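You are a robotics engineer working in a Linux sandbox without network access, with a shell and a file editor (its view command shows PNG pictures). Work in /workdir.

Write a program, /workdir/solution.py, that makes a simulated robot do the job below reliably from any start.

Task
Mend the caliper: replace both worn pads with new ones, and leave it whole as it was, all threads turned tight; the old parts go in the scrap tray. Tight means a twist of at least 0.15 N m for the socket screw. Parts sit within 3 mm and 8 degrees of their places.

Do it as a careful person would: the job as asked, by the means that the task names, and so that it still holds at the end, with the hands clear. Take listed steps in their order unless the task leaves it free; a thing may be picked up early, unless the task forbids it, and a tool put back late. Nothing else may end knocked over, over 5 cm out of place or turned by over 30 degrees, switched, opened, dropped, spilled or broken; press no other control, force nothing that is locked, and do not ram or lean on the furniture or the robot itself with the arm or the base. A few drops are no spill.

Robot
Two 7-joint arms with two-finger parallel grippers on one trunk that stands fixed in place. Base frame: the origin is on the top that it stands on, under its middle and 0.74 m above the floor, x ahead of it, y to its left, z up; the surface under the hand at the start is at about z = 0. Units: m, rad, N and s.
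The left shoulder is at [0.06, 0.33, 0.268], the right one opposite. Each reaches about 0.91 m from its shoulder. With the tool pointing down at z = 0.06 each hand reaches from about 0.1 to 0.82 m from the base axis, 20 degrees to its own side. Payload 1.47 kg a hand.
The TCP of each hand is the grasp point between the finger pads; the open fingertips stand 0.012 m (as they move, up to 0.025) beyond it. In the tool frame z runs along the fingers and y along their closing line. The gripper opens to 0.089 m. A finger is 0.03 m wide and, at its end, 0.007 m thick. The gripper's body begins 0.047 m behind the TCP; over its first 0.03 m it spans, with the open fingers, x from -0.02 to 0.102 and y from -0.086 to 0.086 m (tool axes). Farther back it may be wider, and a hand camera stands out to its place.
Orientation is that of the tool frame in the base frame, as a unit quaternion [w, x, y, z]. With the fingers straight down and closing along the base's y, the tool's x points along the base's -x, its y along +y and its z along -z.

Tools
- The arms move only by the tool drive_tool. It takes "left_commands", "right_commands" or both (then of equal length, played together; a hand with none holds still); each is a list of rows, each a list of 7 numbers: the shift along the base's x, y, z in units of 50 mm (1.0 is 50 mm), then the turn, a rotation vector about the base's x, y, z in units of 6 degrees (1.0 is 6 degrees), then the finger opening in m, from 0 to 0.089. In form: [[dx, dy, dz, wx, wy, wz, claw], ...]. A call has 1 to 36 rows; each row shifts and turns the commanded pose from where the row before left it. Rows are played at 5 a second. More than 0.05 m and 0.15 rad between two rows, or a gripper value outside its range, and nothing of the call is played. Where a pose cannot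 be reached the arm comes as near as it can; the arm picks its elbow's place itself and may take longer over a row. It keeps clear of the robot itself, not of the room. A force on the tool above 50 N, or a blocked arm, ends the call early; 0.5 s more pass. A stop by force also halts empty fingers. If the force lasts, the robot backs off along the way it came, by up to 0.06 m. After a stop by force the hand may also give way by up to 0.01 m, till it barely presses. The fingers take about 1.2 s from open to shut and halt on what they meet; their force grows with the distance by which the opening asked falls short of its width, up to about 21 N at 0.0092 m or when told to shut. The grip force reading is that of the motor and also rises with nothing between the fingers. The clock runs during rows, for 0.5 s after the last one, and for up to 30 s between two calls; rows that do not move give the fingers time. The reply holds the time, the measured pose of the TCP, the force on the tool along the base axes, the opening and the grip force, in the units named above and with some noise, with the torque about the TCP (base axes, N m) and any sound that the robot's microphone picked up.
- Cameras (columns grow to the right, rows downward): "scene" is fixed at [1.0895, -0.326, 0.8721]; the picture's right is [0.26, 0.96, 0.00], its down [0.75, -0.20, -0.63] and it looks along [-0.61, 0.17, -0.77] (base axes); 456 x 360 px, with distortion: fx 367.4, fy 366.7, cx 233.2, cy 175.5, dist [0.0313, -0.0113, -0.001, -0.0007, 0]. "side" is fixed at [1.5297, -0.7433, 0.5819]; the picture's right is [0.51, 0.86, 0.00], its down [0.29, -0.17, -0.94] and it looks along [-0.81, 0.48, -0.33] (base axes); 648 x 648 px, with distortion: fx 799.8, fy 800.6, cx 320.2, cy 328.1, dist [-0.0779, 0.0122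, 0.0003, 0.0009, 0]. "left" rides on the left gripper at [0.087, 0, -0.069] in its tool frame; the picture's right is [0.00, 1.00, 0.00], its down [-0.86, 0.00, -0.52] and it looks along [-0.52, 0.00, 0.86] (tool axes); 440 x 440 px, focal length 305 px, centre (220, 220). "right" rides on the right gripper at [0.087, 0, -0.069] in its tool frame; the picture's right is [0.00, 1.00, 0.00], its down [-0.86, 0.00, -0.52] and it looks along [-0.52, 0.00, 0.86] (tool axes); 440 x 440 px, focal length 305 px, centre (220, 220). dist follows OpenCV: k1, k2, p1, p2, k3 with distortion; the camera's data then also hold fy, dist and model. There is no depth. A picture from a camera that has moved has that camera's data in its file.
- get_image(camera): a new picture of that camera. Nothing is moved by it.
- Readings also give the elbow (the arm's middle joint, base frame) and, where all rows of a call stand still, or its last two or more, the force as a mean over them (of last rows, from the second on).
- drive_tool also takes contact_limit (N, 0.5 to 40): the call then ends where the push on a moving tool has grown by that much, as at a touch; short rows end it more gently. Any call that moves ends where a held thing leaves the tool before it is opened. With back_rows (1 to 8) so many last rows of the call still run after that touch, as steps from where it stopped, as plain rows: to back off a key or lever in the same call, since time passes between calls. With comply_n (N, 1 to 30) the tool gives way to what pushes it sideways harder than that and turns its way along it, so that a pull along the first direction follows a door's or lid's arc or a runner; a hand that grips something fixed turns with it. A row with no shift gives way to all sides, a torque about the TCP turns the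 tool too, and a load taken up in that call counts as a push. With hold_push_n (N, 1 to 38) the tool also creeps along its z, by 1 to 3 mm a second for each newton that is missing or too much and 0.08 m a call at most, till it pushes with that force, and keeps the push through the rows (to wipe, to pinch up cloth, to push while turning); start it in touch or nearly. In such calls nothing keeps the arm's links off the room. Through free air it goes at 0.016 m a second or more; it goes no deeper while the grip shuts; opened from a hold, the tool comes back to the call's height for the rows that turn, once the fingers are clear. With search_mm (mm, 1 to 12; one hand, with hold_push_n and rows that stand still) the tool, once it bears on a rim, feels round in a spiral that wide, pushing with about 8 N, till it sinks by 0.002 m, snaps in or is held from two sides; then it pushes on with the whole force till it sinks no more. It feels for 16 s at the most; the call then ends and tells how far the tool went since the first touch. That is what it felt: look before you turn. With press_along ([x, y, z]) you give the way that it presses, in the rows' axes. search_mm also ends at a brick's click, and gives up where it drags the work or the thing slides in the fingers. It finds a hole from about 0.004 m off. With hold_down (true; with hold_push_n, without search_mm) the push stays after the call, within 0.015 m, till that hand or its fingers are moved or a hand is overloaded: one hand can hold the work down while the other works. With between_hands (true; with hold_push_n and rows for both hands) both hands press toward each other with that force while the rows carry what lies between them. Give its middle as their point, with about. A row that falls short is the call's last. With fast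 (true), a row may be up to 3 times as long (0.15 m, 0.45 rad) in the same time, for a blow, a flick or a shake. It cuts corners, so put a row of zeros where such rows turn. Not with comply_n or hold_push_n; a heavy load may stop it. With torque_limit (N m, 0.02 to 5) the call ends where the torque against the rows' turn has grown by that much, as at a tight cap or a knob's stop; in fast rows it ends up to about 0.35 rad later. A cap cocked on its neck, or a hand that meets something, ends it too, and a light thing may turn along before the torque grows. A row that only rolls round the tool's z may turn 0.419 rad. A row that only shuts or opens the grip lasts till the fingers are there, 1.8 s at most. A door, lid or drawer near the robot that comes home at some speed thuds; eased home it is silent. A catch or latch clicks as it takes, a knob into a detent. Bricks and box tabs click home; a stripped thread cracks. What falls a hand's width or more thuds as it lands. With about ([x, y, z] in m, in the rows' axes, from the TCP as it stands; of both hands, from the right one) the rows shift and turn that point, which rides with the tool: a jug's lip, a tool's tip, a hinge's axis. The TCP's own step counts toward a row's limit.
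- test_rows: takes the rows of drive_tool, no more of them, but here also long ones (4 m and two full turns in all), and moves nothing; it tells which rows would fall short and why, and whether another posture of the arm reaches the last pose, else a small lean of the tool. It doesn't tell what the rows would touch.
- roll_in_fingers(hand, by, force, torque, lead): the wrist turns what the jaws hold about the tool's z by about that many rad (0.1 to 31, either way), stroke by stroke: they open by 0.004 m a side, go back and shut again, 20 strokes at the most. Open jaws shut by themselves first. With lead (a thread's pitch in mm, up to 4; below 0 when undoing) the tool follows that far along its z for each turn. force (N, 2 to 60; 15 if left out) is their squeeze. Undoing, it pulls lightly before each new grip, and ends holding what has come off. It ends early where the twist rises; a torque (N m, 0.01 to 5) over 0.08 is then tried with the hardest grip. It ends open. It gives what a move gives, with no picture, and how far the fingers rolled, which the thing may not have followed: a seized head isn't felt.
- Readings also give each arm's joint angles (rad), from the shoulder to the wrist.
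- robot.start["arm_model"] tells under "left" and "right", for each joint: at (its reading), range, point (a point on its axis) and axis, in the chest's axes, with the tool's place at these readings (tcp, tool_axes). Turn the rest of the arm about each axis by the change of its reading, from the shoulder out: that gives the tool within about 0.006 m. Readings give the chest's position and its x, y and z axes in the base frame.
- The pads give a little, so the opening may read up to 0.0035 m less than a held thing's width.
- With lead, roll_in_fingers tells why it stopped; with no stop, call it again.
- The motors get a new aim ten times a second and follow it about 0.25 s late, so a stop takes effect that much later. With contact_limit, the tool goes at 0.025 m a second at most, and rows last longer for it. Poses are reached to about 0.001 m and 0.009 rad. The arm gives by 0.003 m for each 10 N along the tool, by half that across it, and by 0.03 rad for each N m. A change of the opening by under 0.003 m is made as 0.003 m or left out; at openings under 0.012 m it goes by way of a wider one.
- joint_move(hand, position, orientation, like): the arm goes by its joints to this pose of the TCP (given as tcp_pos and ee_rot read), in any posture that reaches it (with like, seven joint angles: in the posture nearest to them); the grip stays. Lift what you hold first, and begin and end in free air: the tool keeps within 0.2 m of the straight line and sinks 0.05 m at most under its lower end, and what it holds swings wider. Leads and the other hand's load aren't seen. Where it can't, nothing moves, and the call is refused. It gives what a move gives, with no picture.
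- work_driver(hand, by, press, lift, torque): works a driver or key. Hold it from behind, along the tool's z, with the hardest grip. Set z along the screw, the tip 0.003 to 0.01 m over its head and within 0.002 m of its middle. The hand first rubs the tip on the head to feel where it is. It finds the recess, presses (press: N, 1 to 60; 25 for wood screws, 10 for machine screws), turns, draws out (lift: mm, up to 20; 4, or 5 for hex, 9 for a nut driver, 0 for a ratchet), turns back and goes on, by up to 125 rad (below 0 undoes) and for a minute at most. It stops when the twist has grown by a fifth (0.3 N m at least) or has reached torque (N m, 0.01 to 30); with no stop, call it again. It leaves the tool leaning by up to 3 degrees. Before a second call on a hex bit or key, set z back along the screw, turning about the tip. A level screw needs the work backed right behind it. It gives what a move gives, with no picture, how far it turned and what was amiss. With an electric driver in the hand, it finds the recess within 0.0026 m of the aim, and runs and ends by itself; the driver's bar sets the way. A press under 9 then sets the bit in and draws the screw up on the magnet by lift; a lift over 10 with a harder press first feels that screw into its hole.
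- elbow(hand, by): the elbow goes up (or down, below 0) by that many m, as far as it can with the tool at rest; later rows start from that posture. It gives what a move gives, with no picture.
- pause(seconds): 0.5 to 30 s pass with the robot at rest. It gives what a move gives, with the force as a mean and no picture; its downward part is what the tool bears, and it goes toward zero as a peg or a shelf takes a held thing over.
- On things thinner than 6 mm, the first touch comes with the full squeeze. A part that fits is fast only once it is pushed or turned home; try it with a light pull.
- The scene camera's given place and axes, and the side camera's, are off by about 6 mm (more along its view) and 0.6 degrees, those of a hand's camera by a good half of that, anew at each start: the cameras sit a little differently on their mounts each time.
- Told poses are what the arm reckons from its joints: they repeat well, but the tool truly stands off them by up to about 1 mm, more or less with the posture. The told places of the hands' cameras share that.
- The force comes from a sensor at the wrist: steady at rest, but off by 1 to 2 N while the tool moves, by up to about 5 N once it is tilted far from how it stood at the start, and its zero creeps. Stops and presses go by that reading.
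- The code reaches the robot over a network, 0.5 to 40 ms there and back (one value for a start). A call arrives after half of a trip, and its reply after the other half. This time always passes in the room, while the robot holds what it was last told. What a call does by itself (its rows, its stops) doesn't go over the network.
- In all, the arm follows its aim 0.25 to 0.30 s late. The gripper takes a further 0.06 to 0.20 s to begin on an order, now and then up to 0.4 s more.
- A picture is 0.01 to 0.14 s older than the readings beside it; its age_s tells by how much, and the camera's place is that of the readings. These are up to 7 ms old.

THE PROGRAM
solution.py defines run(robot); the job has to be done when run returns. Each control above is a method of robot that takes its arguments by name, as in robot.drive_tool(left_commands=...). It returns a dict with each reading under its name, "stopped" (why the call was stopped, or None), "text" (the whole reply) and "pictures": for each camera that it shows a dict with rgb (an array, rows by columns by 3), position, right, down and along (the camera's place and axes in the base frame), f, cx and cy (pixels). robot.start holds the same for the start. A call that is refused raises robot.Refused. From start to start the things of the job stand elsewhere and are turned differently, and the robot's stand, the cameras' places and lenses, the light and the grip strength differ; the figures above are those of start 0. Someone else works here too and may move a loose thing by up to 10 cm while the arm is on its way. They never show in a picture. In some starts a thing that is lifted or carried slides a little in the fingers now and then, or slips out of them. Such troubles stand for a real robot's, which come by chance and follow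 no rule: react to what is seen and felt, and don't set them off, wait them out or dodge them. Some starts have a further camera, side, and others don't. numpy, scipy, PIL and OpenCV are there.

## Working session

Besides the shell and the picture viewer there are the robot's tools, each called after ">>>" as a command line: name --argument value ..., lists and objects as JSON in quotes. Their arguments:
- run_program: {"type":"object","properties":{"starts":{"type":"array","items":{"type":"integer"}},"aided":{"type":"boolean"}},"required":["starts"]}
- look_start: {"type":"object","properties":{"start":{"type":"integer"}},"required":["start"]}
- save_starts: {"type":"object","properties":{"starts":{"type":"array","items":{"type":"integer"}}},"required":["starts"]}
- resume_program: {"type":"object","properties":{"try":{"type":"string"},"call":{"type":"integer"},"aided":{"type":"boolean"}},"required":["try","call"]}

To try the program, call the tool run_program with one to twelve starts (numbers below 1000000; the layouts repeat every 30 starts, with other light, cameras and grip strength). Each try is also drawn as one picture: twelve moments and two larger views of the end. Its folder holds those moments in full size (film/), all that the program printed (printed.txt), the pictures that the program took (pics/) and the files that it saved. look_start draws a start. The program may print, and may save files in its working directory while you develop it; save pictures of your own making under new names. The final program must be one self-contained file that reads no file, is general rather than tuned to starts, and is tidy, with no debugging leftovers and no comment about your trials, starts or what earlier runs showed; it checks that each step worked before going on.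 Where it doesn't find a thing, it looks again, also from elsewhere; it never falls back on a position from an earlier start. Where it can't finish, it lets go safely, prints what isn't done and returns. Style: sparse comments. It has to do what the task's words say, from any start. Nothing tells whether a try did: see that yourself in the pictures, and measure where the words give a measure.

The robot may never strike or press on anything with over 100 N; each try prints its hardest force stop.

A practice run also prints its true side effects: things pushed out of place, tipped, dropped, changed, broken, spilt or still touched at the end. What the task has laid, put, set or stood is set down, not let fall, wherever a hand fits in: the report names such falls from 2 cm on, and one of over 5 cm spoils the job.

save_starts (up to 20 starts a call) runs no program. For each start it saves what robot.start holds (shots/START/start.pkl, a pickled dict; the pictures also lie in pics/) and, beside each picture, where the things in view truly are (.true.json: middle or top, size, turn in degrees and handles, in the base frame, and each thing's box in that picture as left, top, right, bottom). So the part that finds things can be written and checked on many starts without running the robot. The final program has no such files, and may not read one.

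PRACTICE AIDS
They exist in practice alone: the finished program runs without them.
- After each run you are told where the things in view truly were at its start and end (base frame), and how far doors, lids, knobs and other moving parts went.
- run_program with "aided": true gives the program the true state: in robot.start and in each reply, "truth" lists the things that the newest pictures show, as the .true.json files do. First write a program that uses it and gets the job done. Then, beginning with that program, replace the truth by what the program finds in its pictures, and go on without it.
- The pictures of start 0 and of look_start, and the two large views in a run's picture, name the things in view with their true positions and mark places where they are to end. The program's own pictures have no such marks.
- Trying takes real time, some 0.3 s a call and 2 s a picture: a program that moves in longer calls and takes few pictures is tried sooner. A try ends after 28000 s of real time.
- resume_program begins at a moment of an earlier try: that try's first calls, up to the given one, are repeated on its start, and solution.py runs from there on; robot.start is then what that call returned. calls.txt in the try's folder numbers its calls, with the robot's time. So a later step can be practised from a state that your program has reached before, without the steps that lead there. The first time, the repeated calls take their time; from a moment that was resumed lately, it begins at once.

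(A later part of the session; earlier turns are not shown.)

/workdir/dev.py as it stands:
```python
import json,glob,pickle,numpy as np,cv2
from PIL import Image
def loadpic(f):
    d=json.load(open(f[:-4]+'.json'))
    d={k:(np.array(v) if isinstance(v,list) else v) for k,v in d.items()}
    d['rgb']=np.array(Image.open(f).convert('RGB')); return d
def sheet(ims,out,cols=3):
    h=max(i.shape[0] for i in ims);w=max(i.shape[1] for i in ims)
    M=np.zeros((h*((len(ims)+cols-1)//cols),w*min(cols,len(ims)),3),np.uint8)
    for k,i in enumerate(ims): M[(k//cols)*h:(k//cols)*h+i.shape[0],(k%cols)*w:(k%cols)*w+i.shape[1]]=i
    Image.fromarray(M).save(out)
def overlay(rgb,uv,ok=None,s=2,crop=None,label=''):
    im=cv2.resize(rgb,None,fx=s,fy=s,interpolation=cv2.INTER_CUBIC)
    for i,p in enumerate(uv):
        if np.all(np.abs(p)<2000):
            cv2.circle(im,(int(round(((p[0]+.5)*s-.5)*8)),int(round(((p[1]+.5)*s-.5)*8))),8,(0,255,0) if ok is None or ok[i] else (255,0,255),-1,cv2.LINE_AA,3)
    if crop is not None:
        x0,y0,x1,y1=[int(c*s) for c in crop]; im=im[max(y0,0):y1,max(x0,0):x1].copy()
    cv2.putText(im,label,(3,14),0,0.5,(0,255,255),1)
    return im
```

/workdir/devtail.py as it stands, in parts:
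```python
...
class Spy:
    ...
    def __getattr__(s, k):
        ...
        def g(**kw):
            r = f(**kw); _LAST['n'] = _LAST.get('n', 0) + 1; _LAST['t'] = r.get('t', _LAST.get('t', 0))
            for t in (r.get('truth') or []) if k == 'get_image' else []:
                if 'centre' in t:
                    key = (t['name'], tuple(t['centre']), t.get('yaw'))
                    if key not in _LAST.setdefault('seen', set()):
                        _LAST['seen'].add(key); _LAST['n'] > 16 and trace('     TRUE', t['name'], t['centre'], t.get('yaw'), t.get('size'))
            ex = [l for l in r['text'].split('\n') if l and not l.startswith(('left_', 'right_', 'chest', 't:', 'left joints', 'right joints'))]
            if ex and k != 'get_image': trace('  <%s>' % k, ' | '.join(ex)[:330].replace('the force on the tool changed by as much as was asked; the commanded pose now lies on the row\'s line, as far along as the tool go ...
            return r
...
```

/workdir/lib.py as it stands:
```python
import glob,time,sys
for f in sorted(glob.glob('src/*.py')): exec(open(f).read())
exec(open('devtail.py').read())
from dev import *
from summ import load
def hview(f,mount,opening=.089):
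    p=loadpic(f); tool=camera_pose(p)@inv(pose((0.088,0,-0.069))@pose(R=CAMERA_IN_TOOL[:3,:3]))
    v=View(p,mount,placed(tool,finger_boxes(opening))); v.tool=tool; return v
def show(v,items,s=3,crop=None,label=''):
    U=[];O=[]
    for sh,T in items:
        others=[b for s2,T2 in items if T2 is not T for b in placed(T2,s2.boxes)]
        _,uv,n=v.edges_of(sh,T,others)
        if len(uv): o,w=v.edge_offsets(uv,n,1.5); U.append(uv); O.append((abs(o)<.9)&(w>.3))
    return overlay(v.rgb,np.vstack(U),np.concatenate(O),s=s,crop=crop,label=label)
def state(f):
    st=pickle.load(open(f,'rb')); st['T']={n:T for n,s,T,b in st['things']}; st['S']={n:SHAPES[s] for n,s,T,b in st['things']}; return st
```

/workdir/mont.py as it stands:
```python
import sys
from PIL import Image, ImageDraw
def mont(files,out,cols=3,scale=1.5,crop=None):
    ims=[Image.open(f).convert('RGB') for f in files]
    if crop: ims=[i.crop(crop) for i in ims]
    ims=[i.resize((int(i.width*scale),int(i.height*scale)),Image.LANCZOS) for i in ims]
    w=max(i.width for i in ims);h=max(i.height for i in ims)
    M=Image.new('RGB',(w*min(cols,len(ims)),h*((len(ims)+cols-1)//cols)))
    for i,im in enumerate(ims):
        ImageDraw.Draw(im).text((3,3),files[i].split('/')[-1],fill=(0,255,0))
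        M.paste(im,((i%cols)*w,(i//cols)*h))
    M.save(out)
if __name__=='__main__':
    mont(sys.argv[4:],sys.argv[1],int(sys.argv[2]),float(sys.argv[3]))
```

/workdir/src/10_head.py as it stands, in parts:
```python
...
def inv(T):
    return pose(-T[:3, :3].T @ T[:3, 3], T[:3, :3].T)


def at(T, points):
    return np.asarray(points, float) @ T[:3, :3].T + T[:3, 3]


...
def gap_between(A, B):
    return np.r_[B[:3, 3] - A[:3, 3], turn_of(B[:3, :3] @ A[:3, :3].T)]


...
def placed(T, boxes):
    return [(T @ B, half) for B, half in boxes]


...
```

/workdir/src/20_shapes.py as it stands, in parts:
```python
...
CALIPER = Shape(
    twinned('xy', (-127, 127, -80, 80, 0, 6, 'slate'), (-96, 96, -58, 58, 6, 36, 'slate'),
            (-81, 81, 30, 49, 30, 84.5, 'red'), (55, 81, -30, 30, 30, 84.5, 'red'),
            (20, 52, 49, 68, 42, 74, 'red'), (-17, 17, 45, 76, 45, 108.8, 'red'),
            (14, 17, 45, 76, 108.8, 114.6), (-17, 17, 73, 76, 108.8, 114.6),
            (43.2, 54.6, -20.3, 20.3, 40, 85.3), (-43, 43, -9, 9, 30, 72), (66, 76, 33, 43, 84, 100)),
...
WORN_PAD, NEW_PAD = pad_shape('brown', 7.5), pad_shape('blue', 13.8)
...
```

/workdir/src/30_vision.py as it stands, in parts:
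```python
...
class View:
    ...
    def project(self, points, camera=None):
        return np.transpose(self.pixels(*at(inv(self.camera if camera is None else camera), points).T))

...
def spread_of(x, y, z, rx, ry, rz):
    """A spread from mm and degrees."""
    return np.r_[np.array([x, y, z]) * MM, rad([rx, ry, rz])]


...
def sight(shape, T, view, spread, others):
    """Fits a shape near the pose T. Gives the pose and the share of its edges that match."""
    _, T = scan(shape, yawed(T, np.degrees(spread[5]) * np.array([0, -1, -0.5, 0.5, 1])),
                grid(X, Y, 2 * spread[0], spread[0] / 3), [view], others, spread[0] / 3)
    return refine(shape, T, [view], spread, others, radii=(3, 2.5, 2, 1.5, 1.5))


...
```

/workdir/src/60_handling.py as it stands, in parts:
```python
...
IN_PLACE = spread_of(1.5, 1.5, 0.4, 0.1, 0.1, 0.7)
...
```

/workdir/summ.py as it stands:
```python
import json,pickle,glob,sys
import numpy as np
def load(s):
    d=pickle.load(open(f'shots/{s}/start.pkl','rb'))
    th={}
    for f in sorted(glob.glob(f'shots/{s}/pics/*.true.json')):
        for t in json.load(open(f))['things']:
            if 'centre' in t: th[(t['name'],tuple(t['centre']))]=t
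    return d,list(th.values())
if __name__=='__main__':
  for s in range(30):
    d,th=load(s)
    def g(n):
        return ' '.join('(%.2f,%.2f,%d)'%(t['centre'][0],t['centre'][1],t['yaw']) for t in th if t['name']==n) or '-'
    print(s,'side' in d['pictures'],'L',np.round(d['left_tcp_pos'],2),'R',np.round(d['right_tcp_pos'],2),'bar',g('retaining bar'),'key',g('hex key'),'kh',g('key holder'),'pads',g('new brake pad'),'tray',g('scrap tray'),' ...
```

>>> run_program --starts '[111,112]'

```text
start 111: the program ran to its end; ended at 824 s after 459 calls; force stops 1, the hardest at 70 N; side effects: none; picture: runs/021_start111/film.png
truly, at the start (base frame, m): new brake pad middle [0.473, 0.677, 0.04], turned -137.0 degrees; pad spring middle [0.266, 0.441, 0.099], turned -135.0 degrees; new brake pad middle [0.506, 0.641, 0.04], turned -137.0 degrees; pad spring middle [0.3, 0.407, 0.099], turned -135.0 degrees; retaining bar middle [0.283, 0.424, 0.119], turned -135.0 degrees; socket screw middle [0.242, 0.465, 0.114], turned -135.0 degrees; socket screw middle [0.324, 0.383, 0.114], turned -135.0 degrees; worn pad middle [0.267, 0.44, 0.072], turned -135.0 degrees; worn pad middle [0.299, 0.408, 0.072], turned 45.0 degrees; scrap tray top [0.146, 0.1, 0.004], turned -143.0 degrees; brake caliper middle [0.283, 0.424, 0.072], turned -135.0 degrees; hex key middle [0.561, 0.562, 0.054], turned -15.0 degrees; leaflet middle [0.594, 0.187, 0.133], turned -131.0 degrees; key holder middle [0.552, 0.528, 0.018], turned -105.0 degrees; pad holder middle [0.488, 0.66, 0.013], turned -137.0 degrees; scrap tray middle [0.146, 0.1, 0.015], turned -143.0 degrees
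truly, at the end (base frame, m): new brake pad middle [0.297, 0.411, 0.072], turned 45.0 degrees; pad spring middle [0.267, 0.442, 0.099], turned -135.0 degrees; new brake pad middle [0.27, 0.438, 0.072], turned -135.0 degrees; pad spring middle [0.301, 0.408, 0.099], turned -135.0 degrees; retaining bar middle [0.284, 0.424, 0.119], turned -135.0 degrees; socket screw middle [0.242, 0.465, 0.114], turned -4.0 degrees; socket screw middle [0.324, 0.383, 0.114], turned 19.0 degrees; worn pad middle [0.173, 0.121, 0.017], turned -53.0 degrees; worn pad middle [0.125, 0.128, 0.009], turned -143.0 degrees; scrap tray top [0.146, 0.1, 0.004], turned -143.0 degrees; hex key middle [0.559, 0.562, 0.054], turned -15.0 degrees; key holder middle [0.552, 0.528, 0.018], turned -105.0 degrees; pad holder middle [0.488, 0.66, 0.013], turned -137.0 degrees; brake caliper middle [0.283, 0.424, 0.072], turned -135.0 degrees; leaflet middle [0.594, 0.187, 0.133], turned -131.0 degrees
81s] stroke [-0.0862  0.5834 -0.0424] [-1.2  1.1  4.6] [0.18 0.12 0.01] [-0.632 -1.977] None
[435 782s]   <drive_tool> stops so far: 1, the hardest at 70 N
[435 782s]   drawn [-0.3481 -0.236   3.3527] [ 0.2 -0.4 -0.7]
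[436 785s]   <drive_tool> stops so far: 1, the hardest at 70 N
[437 788s]   <drive_tool> stops so far: 1, the hardest at 70 N | stopped in row 13 (left hand): the torque grew by the amount asked; the commanded pose is now the measured one
[437 788s] stroke [-0.0596  0.1344 -0.147 ] [ 0.1 -0.4  0.3] [ 0.05  0.05 -0.01] [0.173 1.319] stopped in row 13 (left hand): the torque grew by the amount asked; th
[438 790s]   <drive_tool> stops so far: 1, the hardest at 70 N
[438 790s] tighten 0.21 -0.0001
[439 791s]   <drive_tool> stops so far: 1, the hardest at 70 N
[439 791s] tighten 0.32 -0.0001
[440 792s]   <drive_tool> stops so far: 1, the hardest at 70 N
[440 792s] tighten 0.42 -0.0001
[441 793s]   <drive_tool> stops so far: 1, the hardest at 70 N
[441 793s] eased [-0.05  0.16 -0.01]
[442 795s]   <drive_tool> stops so far: 1, the hardest at 70 N
[443 800s]   <joint_move> stops so far: 1, the hardest at 70 N
[444 800s] gauge wide 14 0.6623 0.6623 [ 0.4  0.7 -0.3  5.3 -1.   3.4]
[444 800s] gauge key 0.6623 [ 0.7 -0.1 -0.2  1.2 -4.9  2.7] 0.018 False
[445 802s]   <drive_tool> stops so far: 1, the hardest at 70 N
[446 804s]   <drive_tool> stops so far: 1, the hardest at 70 N
[446 804s] felt 0.0002 [-0.44 -0.81  3.26]
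[447 806s]   <drive_tool> stops so far: 1, the hardest at 70 N
[448 808s]   <drive_tool> stops so far: 1, the hardest at 70 N
[448 808s] felt 0.0005 [-0.01 -0.61  1.36]
[449 810s]   <drive_tool> stops so far: 1, the hardest at 70 N
[449 810s] STATE 15
[449 810s] ===== 15 put the key back
[450 813s]   <joint_move> stops so far: 1, the hardest at 70 N
[451 813s] gauge key 0.7013 [ 0.9 -0.  -0.4  1.8 -6.1  1.2] 0.018 False
[451 813s] locate holder 0.8496 [-0.  -0.1  0.   1.1  1.3 -1.6]
[452 814s]   <drive_tool> stops so far: 1, the hardest at 70 N
[453 820s]   <drive_tool> stops so far: 1, the hardest at 70 N | stopped in row 23 (left hand): TOUCH
[453 820s] lowered key -0.0006 stopped in row 23 (left hand): TOUCHuc [ 0.  -0.4  0.3] [ 0.3  0.3 -0.6 -1.5 -2.5 -2.8]
[454 820s] locate holder 0.7921 [-0.   0.2 -0.   1.2  1.5 -0.7]
[455 821s]   <drive_tool> stops so far: 1, the hardest at 70 N
[456 822s]   <drive_tool> stops so far: 1, the hardest at 70 N
[456 822s] STATE 16
[457 824s]   <drive_tool> stops so far: 1, the hardest at 70 N
ALL DONE

start 112: the program ran to its end; ended at 675 s after 398 calls; force stops 0; side effects: none; picture: runs/021_start112/film.png
truly, at the start (base frame, m): new brake pad middle [0.063, -0.182, 0.04], turned -38.0 degrees; pad spring middle [0.266, -0.441, 0.099], turned -45.0 degrees; new brake pad middle [0.093, -0.143, 0.04], turned -38.0 degrees; pad spring middle [0.3, -0.407, 0.099], turned -45.0 degrees; retaining bar middle [0.283, -0.424, 0.119], turned -45.0 degrees; socket screw middle [0.242, -0.465, 0.114], turned -45.0 degrees; socket screw middle [0.324, -0.383, 0.114], turned -45.0 degrees; worn pad middle [0.267, -0.44, 0.072], turned -45.0 degrees; worn pad middle [0.299, -0.408, 0.072], turned 135.0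 degrees; scrap tray top [0.59, -0.604, 0.004], turned -11.0 degrees; leaflet middle [0.531, -0.115, 0.133], turned -35.0 degrees; hex key middle [0.138, -0.045, 0.054], turned 74.0 degrees; brake caliper middle [0.283, -0.424, 0.072], turned -45.0 degrees
truly, at the end (base frame, m): new brake pad middle [0.063, -0.182, 0.04], turned -38.0 degrees; pad spring middle [0.283, -0.224, 0.009], turned -45.0 degrees; new brake pad middle [0.093, -0.143, 0.04], turned -38.0 degrees; pad spring middle [0.443, -0.385, 0.009], turned -45.0 degrees; retaining bar middle [0.423, -0.284, 0.01], turned -75.0 degrees; socket screw middle [0.367, -0.3, 0.014], turned -37.0 degrees; socket screw middle [0.479, -0.269, 0.014], turned 110.0 degrees; worn pad middle [0.266, -0.439, 0.072], turned -45.0 degrees; worn pad middle [0.597, -0.573, 0.009], turned 169.0 degrees; scrap tray top [0.59, -0.604, 0.004], turned -11.0 degrees; brake caliper middle [0.283, -0.424, 0.072], turned -45.0 degrees; pad holder middle [0.077, -0.164, 0.013], turned -38.0 degrees; hex key middle [0.133, -0.047, 0.054], turned 76.0 degrees
18s] TROUBLE the worn pad 2 could not be gripped
[374 630s] spot worn pad 2 [(0.79, 0.66, 0.64), (0.18, 0.09, 0.23), (0.44, 0.34, 0.51), (0.18, 0.1, 0.26), (0.51, 0.48, 0.5)]
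[374 630s] hunt worn pad 2 0.6631 0.643 [ 0.27   -0.4393  0.0727] [[0.71, -0.71, 0.06], [0.69, 0.71, 0.14], [-0.14, -0.06, 0.99]]
[374 630s] take worn pad 2 0.03 [-0.   -0.71 -0.71] [ 0.5815 -0.6719  0.007 ]
[377 641s] locate worn pad 2 0.4474 [-2.4  2.  -0.  -0.7  0.7 -2.2]
[377 641s] searched worn pad 2 0.4605 [-2.3  1.9 -0.  -0.8  0.8 -2.3]
[379 645s] searched worn pad 2 0.6953 [-1.6  0.8 -0.1 -0.9  1.1  5.1]
[379 645s] take worn pad 2 0.03 [-0.   -0.71 -0.71] [ 0.5815 -0.6719  0.007 ]
[381 649s] locate worn pad 2 0.4459 [ 0.6  3.2 -0.  -0.1 -0.  65.1]
[381 649s] searched worn pad 2 0.5067 [   3.8   -0.6   -0.     0.2   -0.1 -102.6]
[383 652s] searched worn pad 2 0.6923 [-0.3  0.2 -0.  -0.7  0.8  1.8]
[383 652s] take worn pad 2 0.03 [-0.   -0.71 -0.71] [ 0.5815 -0.6719  0.007 ]
[385 656s] locate worn pad 2 0.274 [  1.4  -1.5  -0.   -0.2   0.2 -12.7]
[385 656s] searched worn pad 2 0.3243 [  1.3  -1.4  -0.   -0.2   0.3 -14.4]
[387 660s] searched worn pad 2 0.6899 [ 0.4 -0.  -0.1 -0.6  1.3 -1.1]
[387 660s] take worn pad 2 0.03 [-0.   -0.71 -0.71] [ 0.5815 -0.6719  0.007 ]
[389 664s] locate worn pad 2 0.5479 [ 0.8  3.1 -0.  -0.2  0.1 76.8]
[389 664s] searched worn pad 2 0.5211 [-1.4  5.1 -0.   0.  -0.1 76.5]
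[391 667s] searched worn pad 2 0.6947 [-0.3 -0.3 -0.1 -1.   1.1  1.4]
[391 667s] take worn pad 2 0.03 [-0.   -0.71 -0.71] [ 0.5815 -0.6719  0.007 ]
[393 671s] locate worn pad 2 0.4935 [ 2.6 -1.7 -0.  -1.   0.9 -4.9]
[393 671s] searched worn pad 2 0.4935 [ 2.4 -1.6 -0.  -1.2  1.1 -5.3]
[395 675s] searched worn pad 2 0.7385 [-0.1  0.1 -0.1 -0.9  1.  -3.8]
[395 675s] TROUBLE the worn pad 2 could not be gripped
Traceback (most recent call last):
  File "solution.py", line 1714, in dev_run
    trace('=====', k, name); job.attempt(step); save_state(job, k + 1)
                             ~~~~~~~~~~~^^^^^^
  File "solution.py", line 1626, in attempt
    return step()
  File "solution.py", line 1570, in scrap
    place = self.take(pad, lambda: self.tray_places((78, 68, 56, 40)), [g for g in PAD_GRIPS if g.width > 0.02])
  File "solution.py", line 1110, in take
    self.lose(part, 'could not be gripped')
    ~~~~~~~~~^^^^^^^^^^^^^^^^^^^^^^^^^^^^^^
  File "solution.py", line 831, in lose
    raise Trouble(f'the {part.name} {reason}')
<run_path>.Trouble: the worn pad 2 could not be gripped
```

```bash
cd /workdir && sed -i "s/'chest', 't:',/'chest', 't:', 'stops so far',/" devtail.py; f=runs/021_start111/printed.txt; head -22 $f | cut -c1-200; n=$(grep -n "hardest at 70" $f | head -1 | cut -d: -f1); sed -n "$((n-12)),$((n+30))p" $f | grep -v "> stops so far: 1, the hardest at 70 N$" | cut -c1-330
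```

```text
[8 9s] leaflet 1 0.6899 [0.5977 0.192 ] -132.0
[8 9s] leaflet 7 0.66 [0.579  0.1833] -129.0
[18 21s] find tray 1 0.7002 [0.144  0.1024 0.    ] [0.92, 0.91] [0.1454 0.0997] -53.5558
[20 24s] find holder 1 0.7985 [0.5541 0.5329 0.    ] [0.9, 0.26] [0.5518 0.5274] -104.9284
[22 26s] find rack 1 0.6226 [0.4991 0.6769 0.    ] [0.58, 0.87] [0.4886 0.6602] -137.1758
[22 26s] STATE 0
[22 26s] caliper [0.2831 0.4239 0.    ] 45.0507
[22 26s] leaflet [0.579  0.1833 0.    ] -129.0
[22 26s] bar [0.2831 0.4239 0.109 ] 45.0507
[22 26s] tray [ 0.1454  0.0997 -0.0003] -53.5558
[22 26s] holder [0.5518 0.5274 0.0001] -104.9284
[22 26s] rack [ 0.4886  0.6602 -0.0006] -137.1758
[22 26s] key [0.5608 0.5612 0.006 ] -14.9284
[22 26s] new pad 1 [0.4676 0.6829 0.0051] -137.1758
[22 26s] worn pad 1 [0.3003 0.4067 0.038 ] 45.0507
[22 26s] spring 1 [0.3001 0.4069 0.09  ] 45.0507
[22 26s] new pad 2 [0.5011 0.6467 0.0053] -137.1758
[22 26s] worn pad 2 [0.2659 0.4411 0.038 ] -134.9493
[22 26s] spring 2 [0.266  0.4409 0.09  ] 45.0507
[22 26s] ===== 0 undo screw 1
[22 26s] take key 0.018 [ 0.  0. -1.] [0.5608 0.5612 0.006 ]
[25 33s] locate holder 0.8402 [-0.2  0.3  0.4 -0.3  0.2 -1.3]
[208 379s] SLID
[208 379s] locate tray 0.898 [ 3.2  9.9  0.2  1.1  1.7 57.9]
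[211 382s]   <drive_tool> stopped in row 6 (left hand): TOUCH
[211 382s] lowered worn pad 2 0.0403 stopped in row 6 (left hand): TOUCHuch [0.  1.4 1.1] [ 0.9 -0.1 40.3  2.  -3.4  3. ]
[214 384s] gauge worn pad 2 0.8229 [-0.6 -0.  -2.1  0.1 36.8  0. ] 0.0301 False
[214 384s] SLID
[214 384s] locate tray 0.1176 [-10.4  10.4  -0.1   0.4   0.3  -1.1]
[214 384s] searched tray 0.0337 [-55.5  70.5  -0.1   0.4   0.5 -35.8]
[217 389s] searched tray 0.5679 [ -5.5  -9.6   0.1  -0.   -0.1 -23.8]
[220 394s] gauge wide 14 0.4 0.5588 [   1.9   -2.3  -12.3 -171.8 -127.7   -3.6]
[220 394s] gauge worn pad 2 0.5588 [ -3.   -0.1 -12.3  -0.8 214.   -4.2] 0.0301 False
[220 394s] SLID
[223 398s]   <drive_tool> stops so far: 1, the hardest at 70 N | stopped in row 4 (left hand): the force on the tool passed its limit at 70 N (the readings are from after the stop); the commanded pose is now the measured one
[223 398s] TROUBLE the arm was stopped: stopped in row 4 (left hand): the force on the tool passed its limit at 70 N (the readings are from after the stop); the commanded pose is now the measured one
[226 402s] gauge wide 14 0.2079 0.2913 [   6.6   -8.8   -8.8 -197.6 -146.7    0.6]
[226 402s] gauge wide 80 0.2913 0.7245 [  20.8  -27.9  -14.8 -474.8 -352.9    6.4]
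[226 402s] gauge worn pad 2 0.7245 [-34.7   0.1 -14.8   1.4 591.5   6.4] 0.0301 False
[226 402s] SLID
[229 405s] gauge wide 14 0.6875 0.7083 [ 0.  -0.1  0.1 -2.5 -1.4 -1.7]
[229 405s] gauge worn pad 2 0.6875 [-0.1  0.1  0.1 -0.2  1.4 -0.7] 0.0301 False
[229 405s] locate tray 0.3846 [10.3  1.4  0.   0.3 -0.7 41.9]
[229 405s] searched tray 0.2 [ -5.2  11.9   0.1  -0.4  -0.3 673.4]
[232 410s] searched tray 0.4684 [-0.1 -0.1  0.  -0.1  0.4  0.3]
[234 412s] searched tray 0.4156 [ 0.3 -0.4  0.   0.  -0.  -0.6]
[237 422s] searched tray 0.3684 [ 2.  -3.6 -0.  -0.  -0.   1.6]
[237 422s] TROUBLE the tray is not to be found
[240 431s] gauge worn pad 2 0.7113 [  0.1  -0.1  -0.1   1.2 -16.3   1.4] 0.0301 False
[240 431s] locate tray 0.9221 [ 0.  -0.2  0.1  1.6 -2.  -0.4]
```

```bash
cd /workdir && f=runs/021_start112/printed.txt; head -12 $f | cut -c1-200; n=$(grep -n "===== 6" $f | head -1 | cut -d: -f1); sed -n "$((n)),$((n+50))p" $f | cut -c1-230
```

```text
[8 10s] leaflet 1 0.6787 [ 0.534 -0.116] -36.0
[8 10s] leaflet 7 0.6846 [ 0.5447 -0.1093] -36.0
[18 23s] find tray 1 0.6937 [ 0.5962 -0.6105  0.    ] [0.76, 0.76] [ 0.5903 -0.6047] 79.2753
[21 28s] find holder 1 0.8152 [ 0.1689 -0.0544  0.    ] [0.88, 0.27] [ 0.1718 -0.0543] -15.4407
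[23 30s] find rack 1 0.6137 [ 0.0699 -0.1664  0.    ] [0.47, 0.92] [ 0.0767 -0.164 ] -37.8404
[23 30s] STATE 0
[23 30s] caliper [ 0.2829 -0.4244 -0.    ] 135.1163
[23 30s] leaflet [ 0.5447 -0.1093  0.    ] -36.0
[23 30s] bar [ 0.2829 -0.4244  0.109 ] 135.1163
[23 30s] tray [ 0.5903 -0.6047 -0.0001] 79.2753
[23 30s] holder [ 0.1718 -0.0543  0.0002] -15.4407
[23 30s] rack [ 0.0767 -0.164  -0.0008] -37.8404
[250 427s] ===== 6 scrap worn pad 1
[250 427s] take worn pad 1 0.03 [ 0.    0.5  -0.87] [ 0.6029 -0.5379  0.01  ]
[253 430s] inspect worn pad 1 0.5258 [ 0.2  0.5 -0.  11.5 -6.9 -6.9]
[259 438s] gripped 0.0299 [ 0.  -0.2 -0.6  2.1  1.1  0. ]
[263 444s] gauge worn pad 1 0.75 [  0.4   0.2  -0.2   2.2 -22.   -1.5] 0.0299 False
[263 444s] SLID
[263 444s] locate tray 0.7742 [-0.  -2.7 -0.2 -0.9 -0.2 -2.4]
[268 453s]   <drive_tool> stopped in row 24 (right hand): TOUCH
[268 453s] lowered worn pad 1 0.0015 stopped in row 24 (right hand): TOUCHu [ 0.  -1.  -1.4] [-0.2 -0.7  1.5  2.1 -2.7 -4. ]
[272 458s] locate tray 0.6667 [ 4.   2.3  0.1 -0.2  0.  -0.2]
[272 458s] STATE 7
[272 458s] ===== 7 scrap worn pad 2
[272 458s] take worn pad 2 0.03 [-0.   -0.71 -0.71] [ 0.5815 -0.6719  0.007 ]
[274 464s] inspect worn pad 2 0.7765 [ -2.3   0.7   0.1 -10.4   9.4   0.7]
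[277 470s] gripped 0.0299 [ 0.9  1.9  0.6 -4.5 -0.  -4.2]
[278 471s]   <drive_tool> stopped in row 4 (right hand): the held thing left the tool; the comma
[278 471s] lift stopped stopped in row 4 (right hand): the held thing left the tool; the comma
[278 471s] TROUBLE the worn pad 2 has slipped out of the fingers
[286 482s] spot worn pad 2 [(0.66, 0.64, 0.58), (0.18, 0.07, 0.19), (0.44, 0.38, 0.59), (0.17, 0.07, 0.12), (0.49, 0.41, 0.4)]
[286 482s] hunt worn pad 2 0.6354 0.584 [ 0.269  -0.4383  0.0762] [[0.69, -0.71, 0.13], [0.69, 0.7, 0.16], [-0.21, -0.03, 0.98]]
[286 482s] take worn pad 2 0.03 [-0.    0.58 -0.81] [ 0.5815 -0.6718  0.01  ]
[289 490s] locate worn pad 2 0.3229 [ -0.2  -1.8   0.2   0.4   0.9 -43.5]
[289 490s] searched worn pad 2 0.3333 [ -0.1  -1.8   0.2   0.1   0.7 -43.1]
[291 493s] searched worn pad 2 0.621 [ 2.1 -1.7 -0.1 -0.4  0.2 28.2]
[291 493s] take worn pad 2 0.03 [-0.    0.58 -0.81] [ 0.5815 -0.6718  0.01  ]
[293 495s] locate worn pad 2 0.3226 [ -1.9  -0.    0.1   0.3   0.6 -70. ]
[293 495s] searched worn pad 2 0.266 [ -1.5  -0.4   0.   -0.3   0.3 -74.6]
[295 497s] searched worn pad 2 0.5573 [ -1.9   0.7  -0.    0.    0.3 -29.7]
[295 497s] take worn pad 2 0.03 [-0.    0.58 -0.81] [ 0.5815 -0.6718  0.01  ]
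[297 500s] locate worn pad 2 0.3229 [ -0.1  -0.4   0.1   0.    0.7 -41.4]
[297 500s] searched worn pad 2 0.3542 [ -0.4  -0.7   0.3  -0.2   0.8 -45.4]
[299 502s] searched worn pad 2 0.5906 [ 1.5 -0.  -0.1 -0.4  0.3 28.7]
[299 502s] take worn pad 2 0.03 [-0.    0.58 -0.81] [ 0.5815 -0.6718  0.01  ]
[301 505s] locate worn pad 2 0.375 [  0.2  -1.4  -0.2   0.3  -0.  -70.3]
[301 505s] searched worn pad 2 0.3542 [  0.3  -1.3  -0.2   0.1  -0.1 -67.3]
[303 507s] searched worn pad 2 0.5079 [ -0.2  -1.2  -0.   -0.3   0.1 -21.9]
[305 510s] searched worn pad 2 0.5785 [ -23.    -3.6   -0.     0.5    0.7 3057. ]
[305 510s] take worn pad 2 0.03 [-0.   -0.94 -0.35] [ 0.6071 -0.5383  0.0168]
[307 513s] locate worn pad 2 0.3571 [ 1.1  2.4 -0.   0.  -0.1 53.2]
[307 513s] searched worn pad 2 0.5 [  2.4   1.7   0.   -0.1   0.1 178.1]
[309 515s] searched worn pad 2 0.5487 [ 3.3 -0.5  0.   0.7 -0.7 54.9]
[311 520s] searched worn pad 2 0.626 [   21.6     4.4     0.1     1.8     1.4 -3078.8]
[311 520s] TROUBLE the worn pad 2 could not be gripped
[318 532s] spot worn pad 2 [(0.8, 0.66, 0.67), (0.19, 0.09, 0.19), (0.44, 0.44, 0.61), (0.18, 0.07, 0.22), (0.5, 0.39, 0.37)]
[318 532s] hunt worn pad 2 0.6595 0.6749 [ 0.2687 -0.4379  0.0735] [[0.7, -0.71, 0.1], [0.69, 0.7, 0.15], [-0.18, -0.03, 0.98]]
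[318 532s] take worn pad 2 0.03 [-0.   -0.71 -0.71] [ 0.5815 -0.6719  0.007 ]
[321 540s] locate worn pad 2 0.4393 [  2.2   0.8   0.1  -0.2   0.5 101.8]
[321 540s] searched worn pad 2 0.4393 [  2.3   0.9   0.1  -0.    0.7 104.3]
[323 542s] searched worn pad 2 0.7287 [ 1.1 -1.1 -0.1 -0.4  0.4 14.2]
[323 542s] take worn pad 2 0.03 [-0.   -0.71 -0.71] [ 0.5815 -0.6719  0.007 ]
[325 545s] locate worn pad 2 0.3645 [ 0.5  2.6  0.1  0.3  1.  87. ]
```

```bash
cd /workdir && f=runs/021_start111/printed.txt; n=$(grep -n "===== 6" $f | head -1 | cut -d: -f1); sed -n "$((n)),$((n+22))p" $f | cut -c1-200;  sed -n '205,232p' runs/021_start111/calls.txt | tr '\n' ';'; P=runs/021_start111/pics; ls $P | grep png | awk -F_ '$1>200 && $1<300' | tr '\n' ' '
```

```text
[169 327s] ===== 6 scrap worn pad 1
[169 327s] take worn pad 1 0.03 [ 0.    0.34 -0.94] [0.105  0.1544 0.0098]
[172 332s] inspect worn pad 1 0.7521 [-1.6 -0.7 -0.1  3.5  5.3 -0.1]
[175 336s] gripped 0.0301 [ 0.6 -0.5  0.3 -3.5  2.3  0.1]
[180 344s] gauge worn pad 1 0.7353 [  1.4   0.7   2.2   7.5 -44.2   6.4] 0.0301 False
[180 344s] SLID
[180 344s] locate tray 0.7391 [-0.3  1.1 -1.1 -2.4 -1.   0.7]
[182 350s] lowered worn pad 1 -0.0033 None [ 0.6 -0.4 -0.2] [-0.4  0.5 -3.3  3.1  5.3 -1.3]
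[186 355s] locate tray 0.8293 [ 0.8 -1.4  0.3 -0.2  0.   1.1]
[186 355s] STATE 7
[186 355s] ===== 7 scrap worn pad 2
[186 355s] take worn pad 2 0.03 [-0.   -0.5  -0.87] [0.1055 0.154  0.0159]
[188 358s] inspect worn pad 2 0.4947 [  3.4  -3.    0.1  -9.9 -10.   -0.4]
[191 362s] gripped 0.0301 [-0.1  0.5  0.4 -4.3  1.3 -0.2]
[197 371s] gauge wide 14 0.1625 0.8229 [   2.9   -4.3  -18.3 -198.4 -145.     2.9]
[197 371s] gauge worn pad 2 0.8229 [ -5.2   0.2 -18.3   2.3 245.7   2.8] 0.0301 False
[197 371s] SLID
[199 372s] gauge worn pad 2 0.8021 [-1.5 -0.3 -5.6 -0.7 94.8 -1.9] 0.0301 False
[199 372s] SLID
[201 372s] gauge worn pad 2 0.8229 [-0.3  0.4 -2.2 -1.4 34.5  5.3] 0.0301 False
[201 372s] SLID
[201 372s] locate tray 0.7609 [  2.4   0.6  -0.4   1.6   1.2 -33.8]
[205 377s]   <drive_tool> stopped in row 8 (left hand): TOUCH
205 377.2 s drive_tool;206 378.3 s drive_tool;207 379.1 s drive_tool;208 379.1 s get_image;209 379.9 s drive_tool;210 380.9 s drive_tool;211 382.5 s drive_tool;212 383.4 s drive_tool;213 384.2 s drive_tool;214 384.2 s get_image;215 385.7 s drive_tool;216 389.0 s joint_move;217 389.0 s get_image;218 392.5 s joint_move;219 393.6 s drive_tool;220 393.6 s get_image;221 395.2 s drive_tool;222 396.2 s joint_move;223 397.8 s drive_tool;224 400.6 s drive_tool;225 402.2 s joint_move;226 402.2 s get_image;227 403.9 s joint_move;228 404.9 s drive_tool;229 404.9 s get_image;230 406.1 s drive_tool;231 409.6 s joint_move;232 409.6 s get_image;205_left.png 213_left.png 220_left.png 222_left.png 232_left.png 234_left.png 236_left.png 243_left.png 249_left.png 252_left.png 256_left.png 262_left.png 265_left.png 268_left.png 270_left.png 275_left.png 279_left.png 289_left.png 291_left.png 
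```

```bash
cd /workdir && P=runs/021_start111/pics; python3 mont.py v/a.png 4 1.1 $P/205_left.png $P/213_left.png $P/220_left.png $P/232_left.png $P/236_left.png $P/243_left.png $P/252_left.png $P/256_left.png; ls runs/021_start112/pics | grep png | awk -F_ '$1>275 && $1<345' | tr '\n' ' '
```

```text
279_right.png 291_right.png 302_right.png 311_right.png 314_right.png 322_right.png 324_right.png 326_right.png 330_right.png 332_right.png 334_right.png 336_right.png 338_right.png 340_right.png 342_right.png 344_right.png 
```

View /workdir/v/a.png

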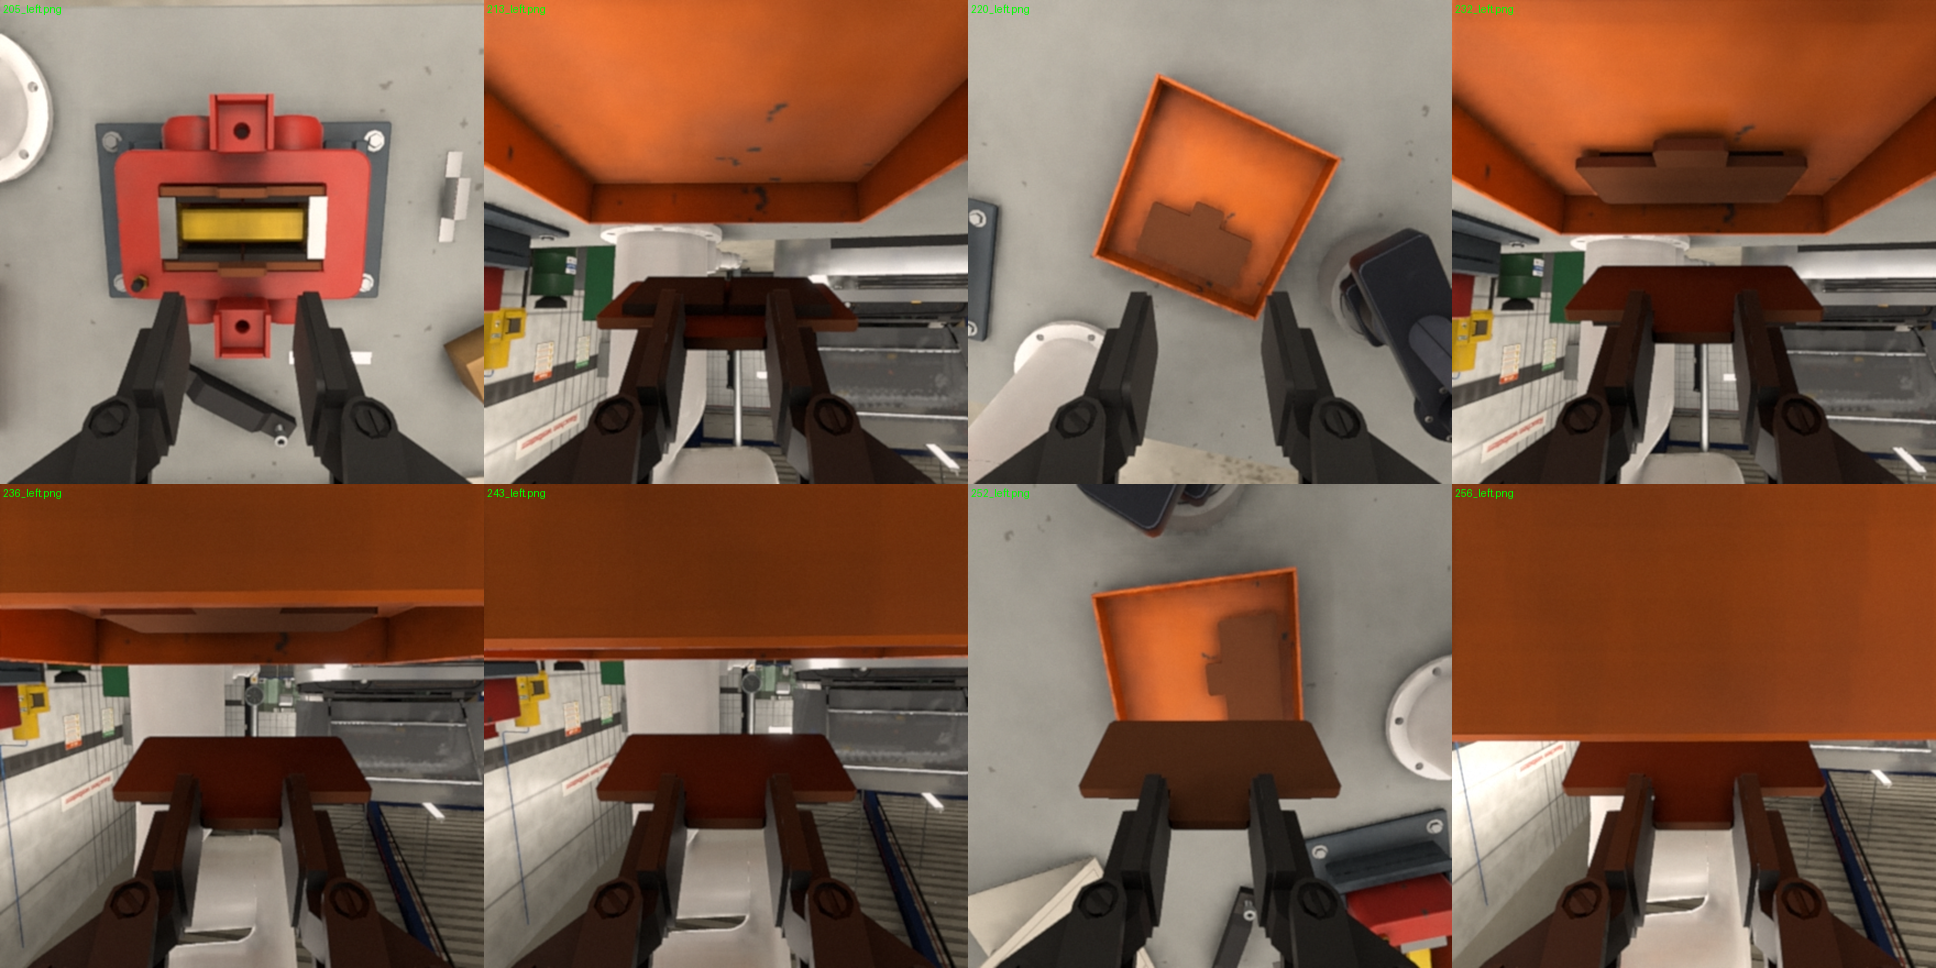

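```bash
cd /workdir && P=runs/021_start112/pics; ls $P | grep png | awk -F_ '$1>270 && $1<335' | tr '\n' ' '; python3 mont.py v/a.png 4 1.1 $P/279_right.png $P/311_right.png $P/314_right.png $P/322_right.png $P/324_right.png $P/326_right.png $P/330_right.png $P/332_right.png; sed -n '274,282p' runs/021_start112/calls.txt
```

```text
279_right.png 291_right.png 302_right.png 311_right.png 314_right.png 322_right.png 324_right.png 326_right.png 330_right.png 332_right.png 334_right.png 274 464.3 s get_image
275 465.4 s drive_tool
276 468.3 s drive_tool
277 469.6 s drive_tool
278 471.0 s drive_tool
279 473.0 s drive_tool
280 475.1 s drive_tool
281 476.4 s joint_move
282 476.4 s get_image
```

View /workdir/v/a.png

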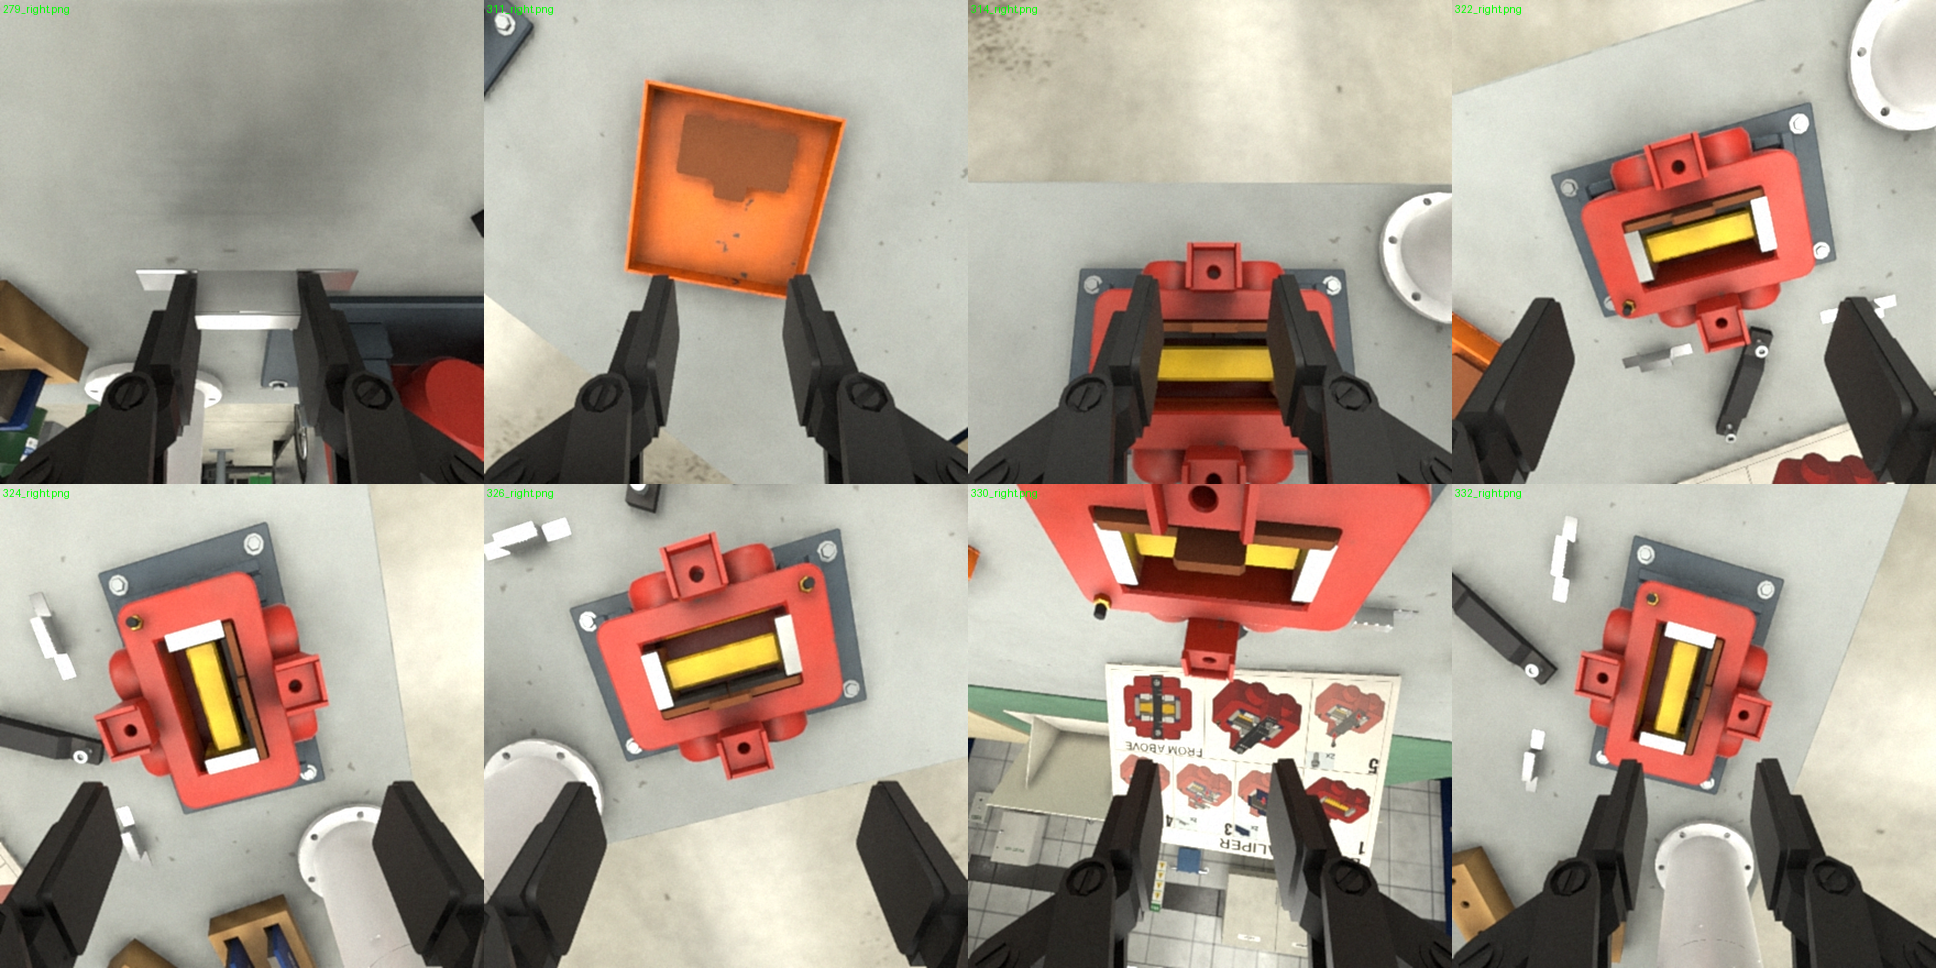

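```bash
cd /workdir && ls runs/021_start111/*.pkl runs/021_start112/*.pkl | tr '\n' ' '; cat > t18.py <<'E'
from lib import *
ims=[]
for R,sf,f,n in (('021_start111','169','205_left','worn pad 1'),('021_start111','186','222_left','worn pad 2'),('021_start112','250','291_right','worn pad 1'),('021_start112','272','314_right','worn pad 2')):
    st=state('runs/%s/state_%s.pkl'%(R,sf)); v=hview('runs/%s/pics/%s.png'%(R,f),st['mount'],.039)
    C=st['T']['caliper']; C,sh=sight(CALIPER,C,v,IN_PLACE,[]); T0=C@inv(st['T']['caliper'])@st['T'][n]; oth=placed(C,CALIPER.boxes)
    T,s=sight(WORN_PAD,T0,v,spread_of(1.2,1.2,.5,1,.5,1),oth)
    print(R,n,sh,s,gap_between(np.eye(4),inv(T0)@T)*1000)
    u=v.project(at(T,(0,0,.06))); c=(u[0]-120,u[1]-60,u[0]+120,u[1]+60)
    ims+=[show(v,[(WORN_PAD,TT),(CALIPER,C)],s=4,crop=c,label=f) for TT in (T0,T)]
sheet(ims,'v/a.png',2)
E
python3 t18.py
```

```text
runs/021_start111/state_022.pkl runs/021_start111/state_074.pkl runs/021_start111/state_116.pkl runs/021_start111/state_123.pkl runs/021_start111/state_141.pkl runs/021_start111/state_156.pkl runs/021_start111/state_169.pkl runs/021_start111/state_186.pkl runs/021_start111/state_247.pkl runs/021_start111/state_275.pkl runs/021_start111/state_292.pkl runs/021_start111/state_313.pkl runs/021_start111/state_328.pkl runs/021_start111/state_349.pkl runs/021_start111/state_406.pkl runs/021_start111/state_449.pkl runs/021_start111/state_456.pkl runs/021_start112/state_023.pkl runs/021_start112/state_078.pkl runs/021_start112/state_186.pkl runs/021_start112/state_194.pkl runs/021_start112/state_213.pkl runs/021_start112/state_228.pkl runs/021_start112/state_250.pkl runs/021_start112/state_272.pkl 021_start111 worn pad 1 0.88 0.7520661157024794 [-1.6726  0.6227 -0.1149  6.2335  1.2702 -0.0811]
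021_start111 worn pad 2 0.9195402298850575 0.4431818181818182 [ -0.7275   4.53     0.0105  19.7065   1.2778 -14.774 ]
021_start112 worn pad 1 0.8051470588235294 0.5360824742268041 [  0.2439  -0.5068  -0.0155 -13.1092  -2.8183  -6.3433]
021_start112 worn pad 2 0.9074074074074074 0.7738095238095238 [ -2.6898  -1.1675   0.0611 -13.8865  -0.7146   1.4564]
```

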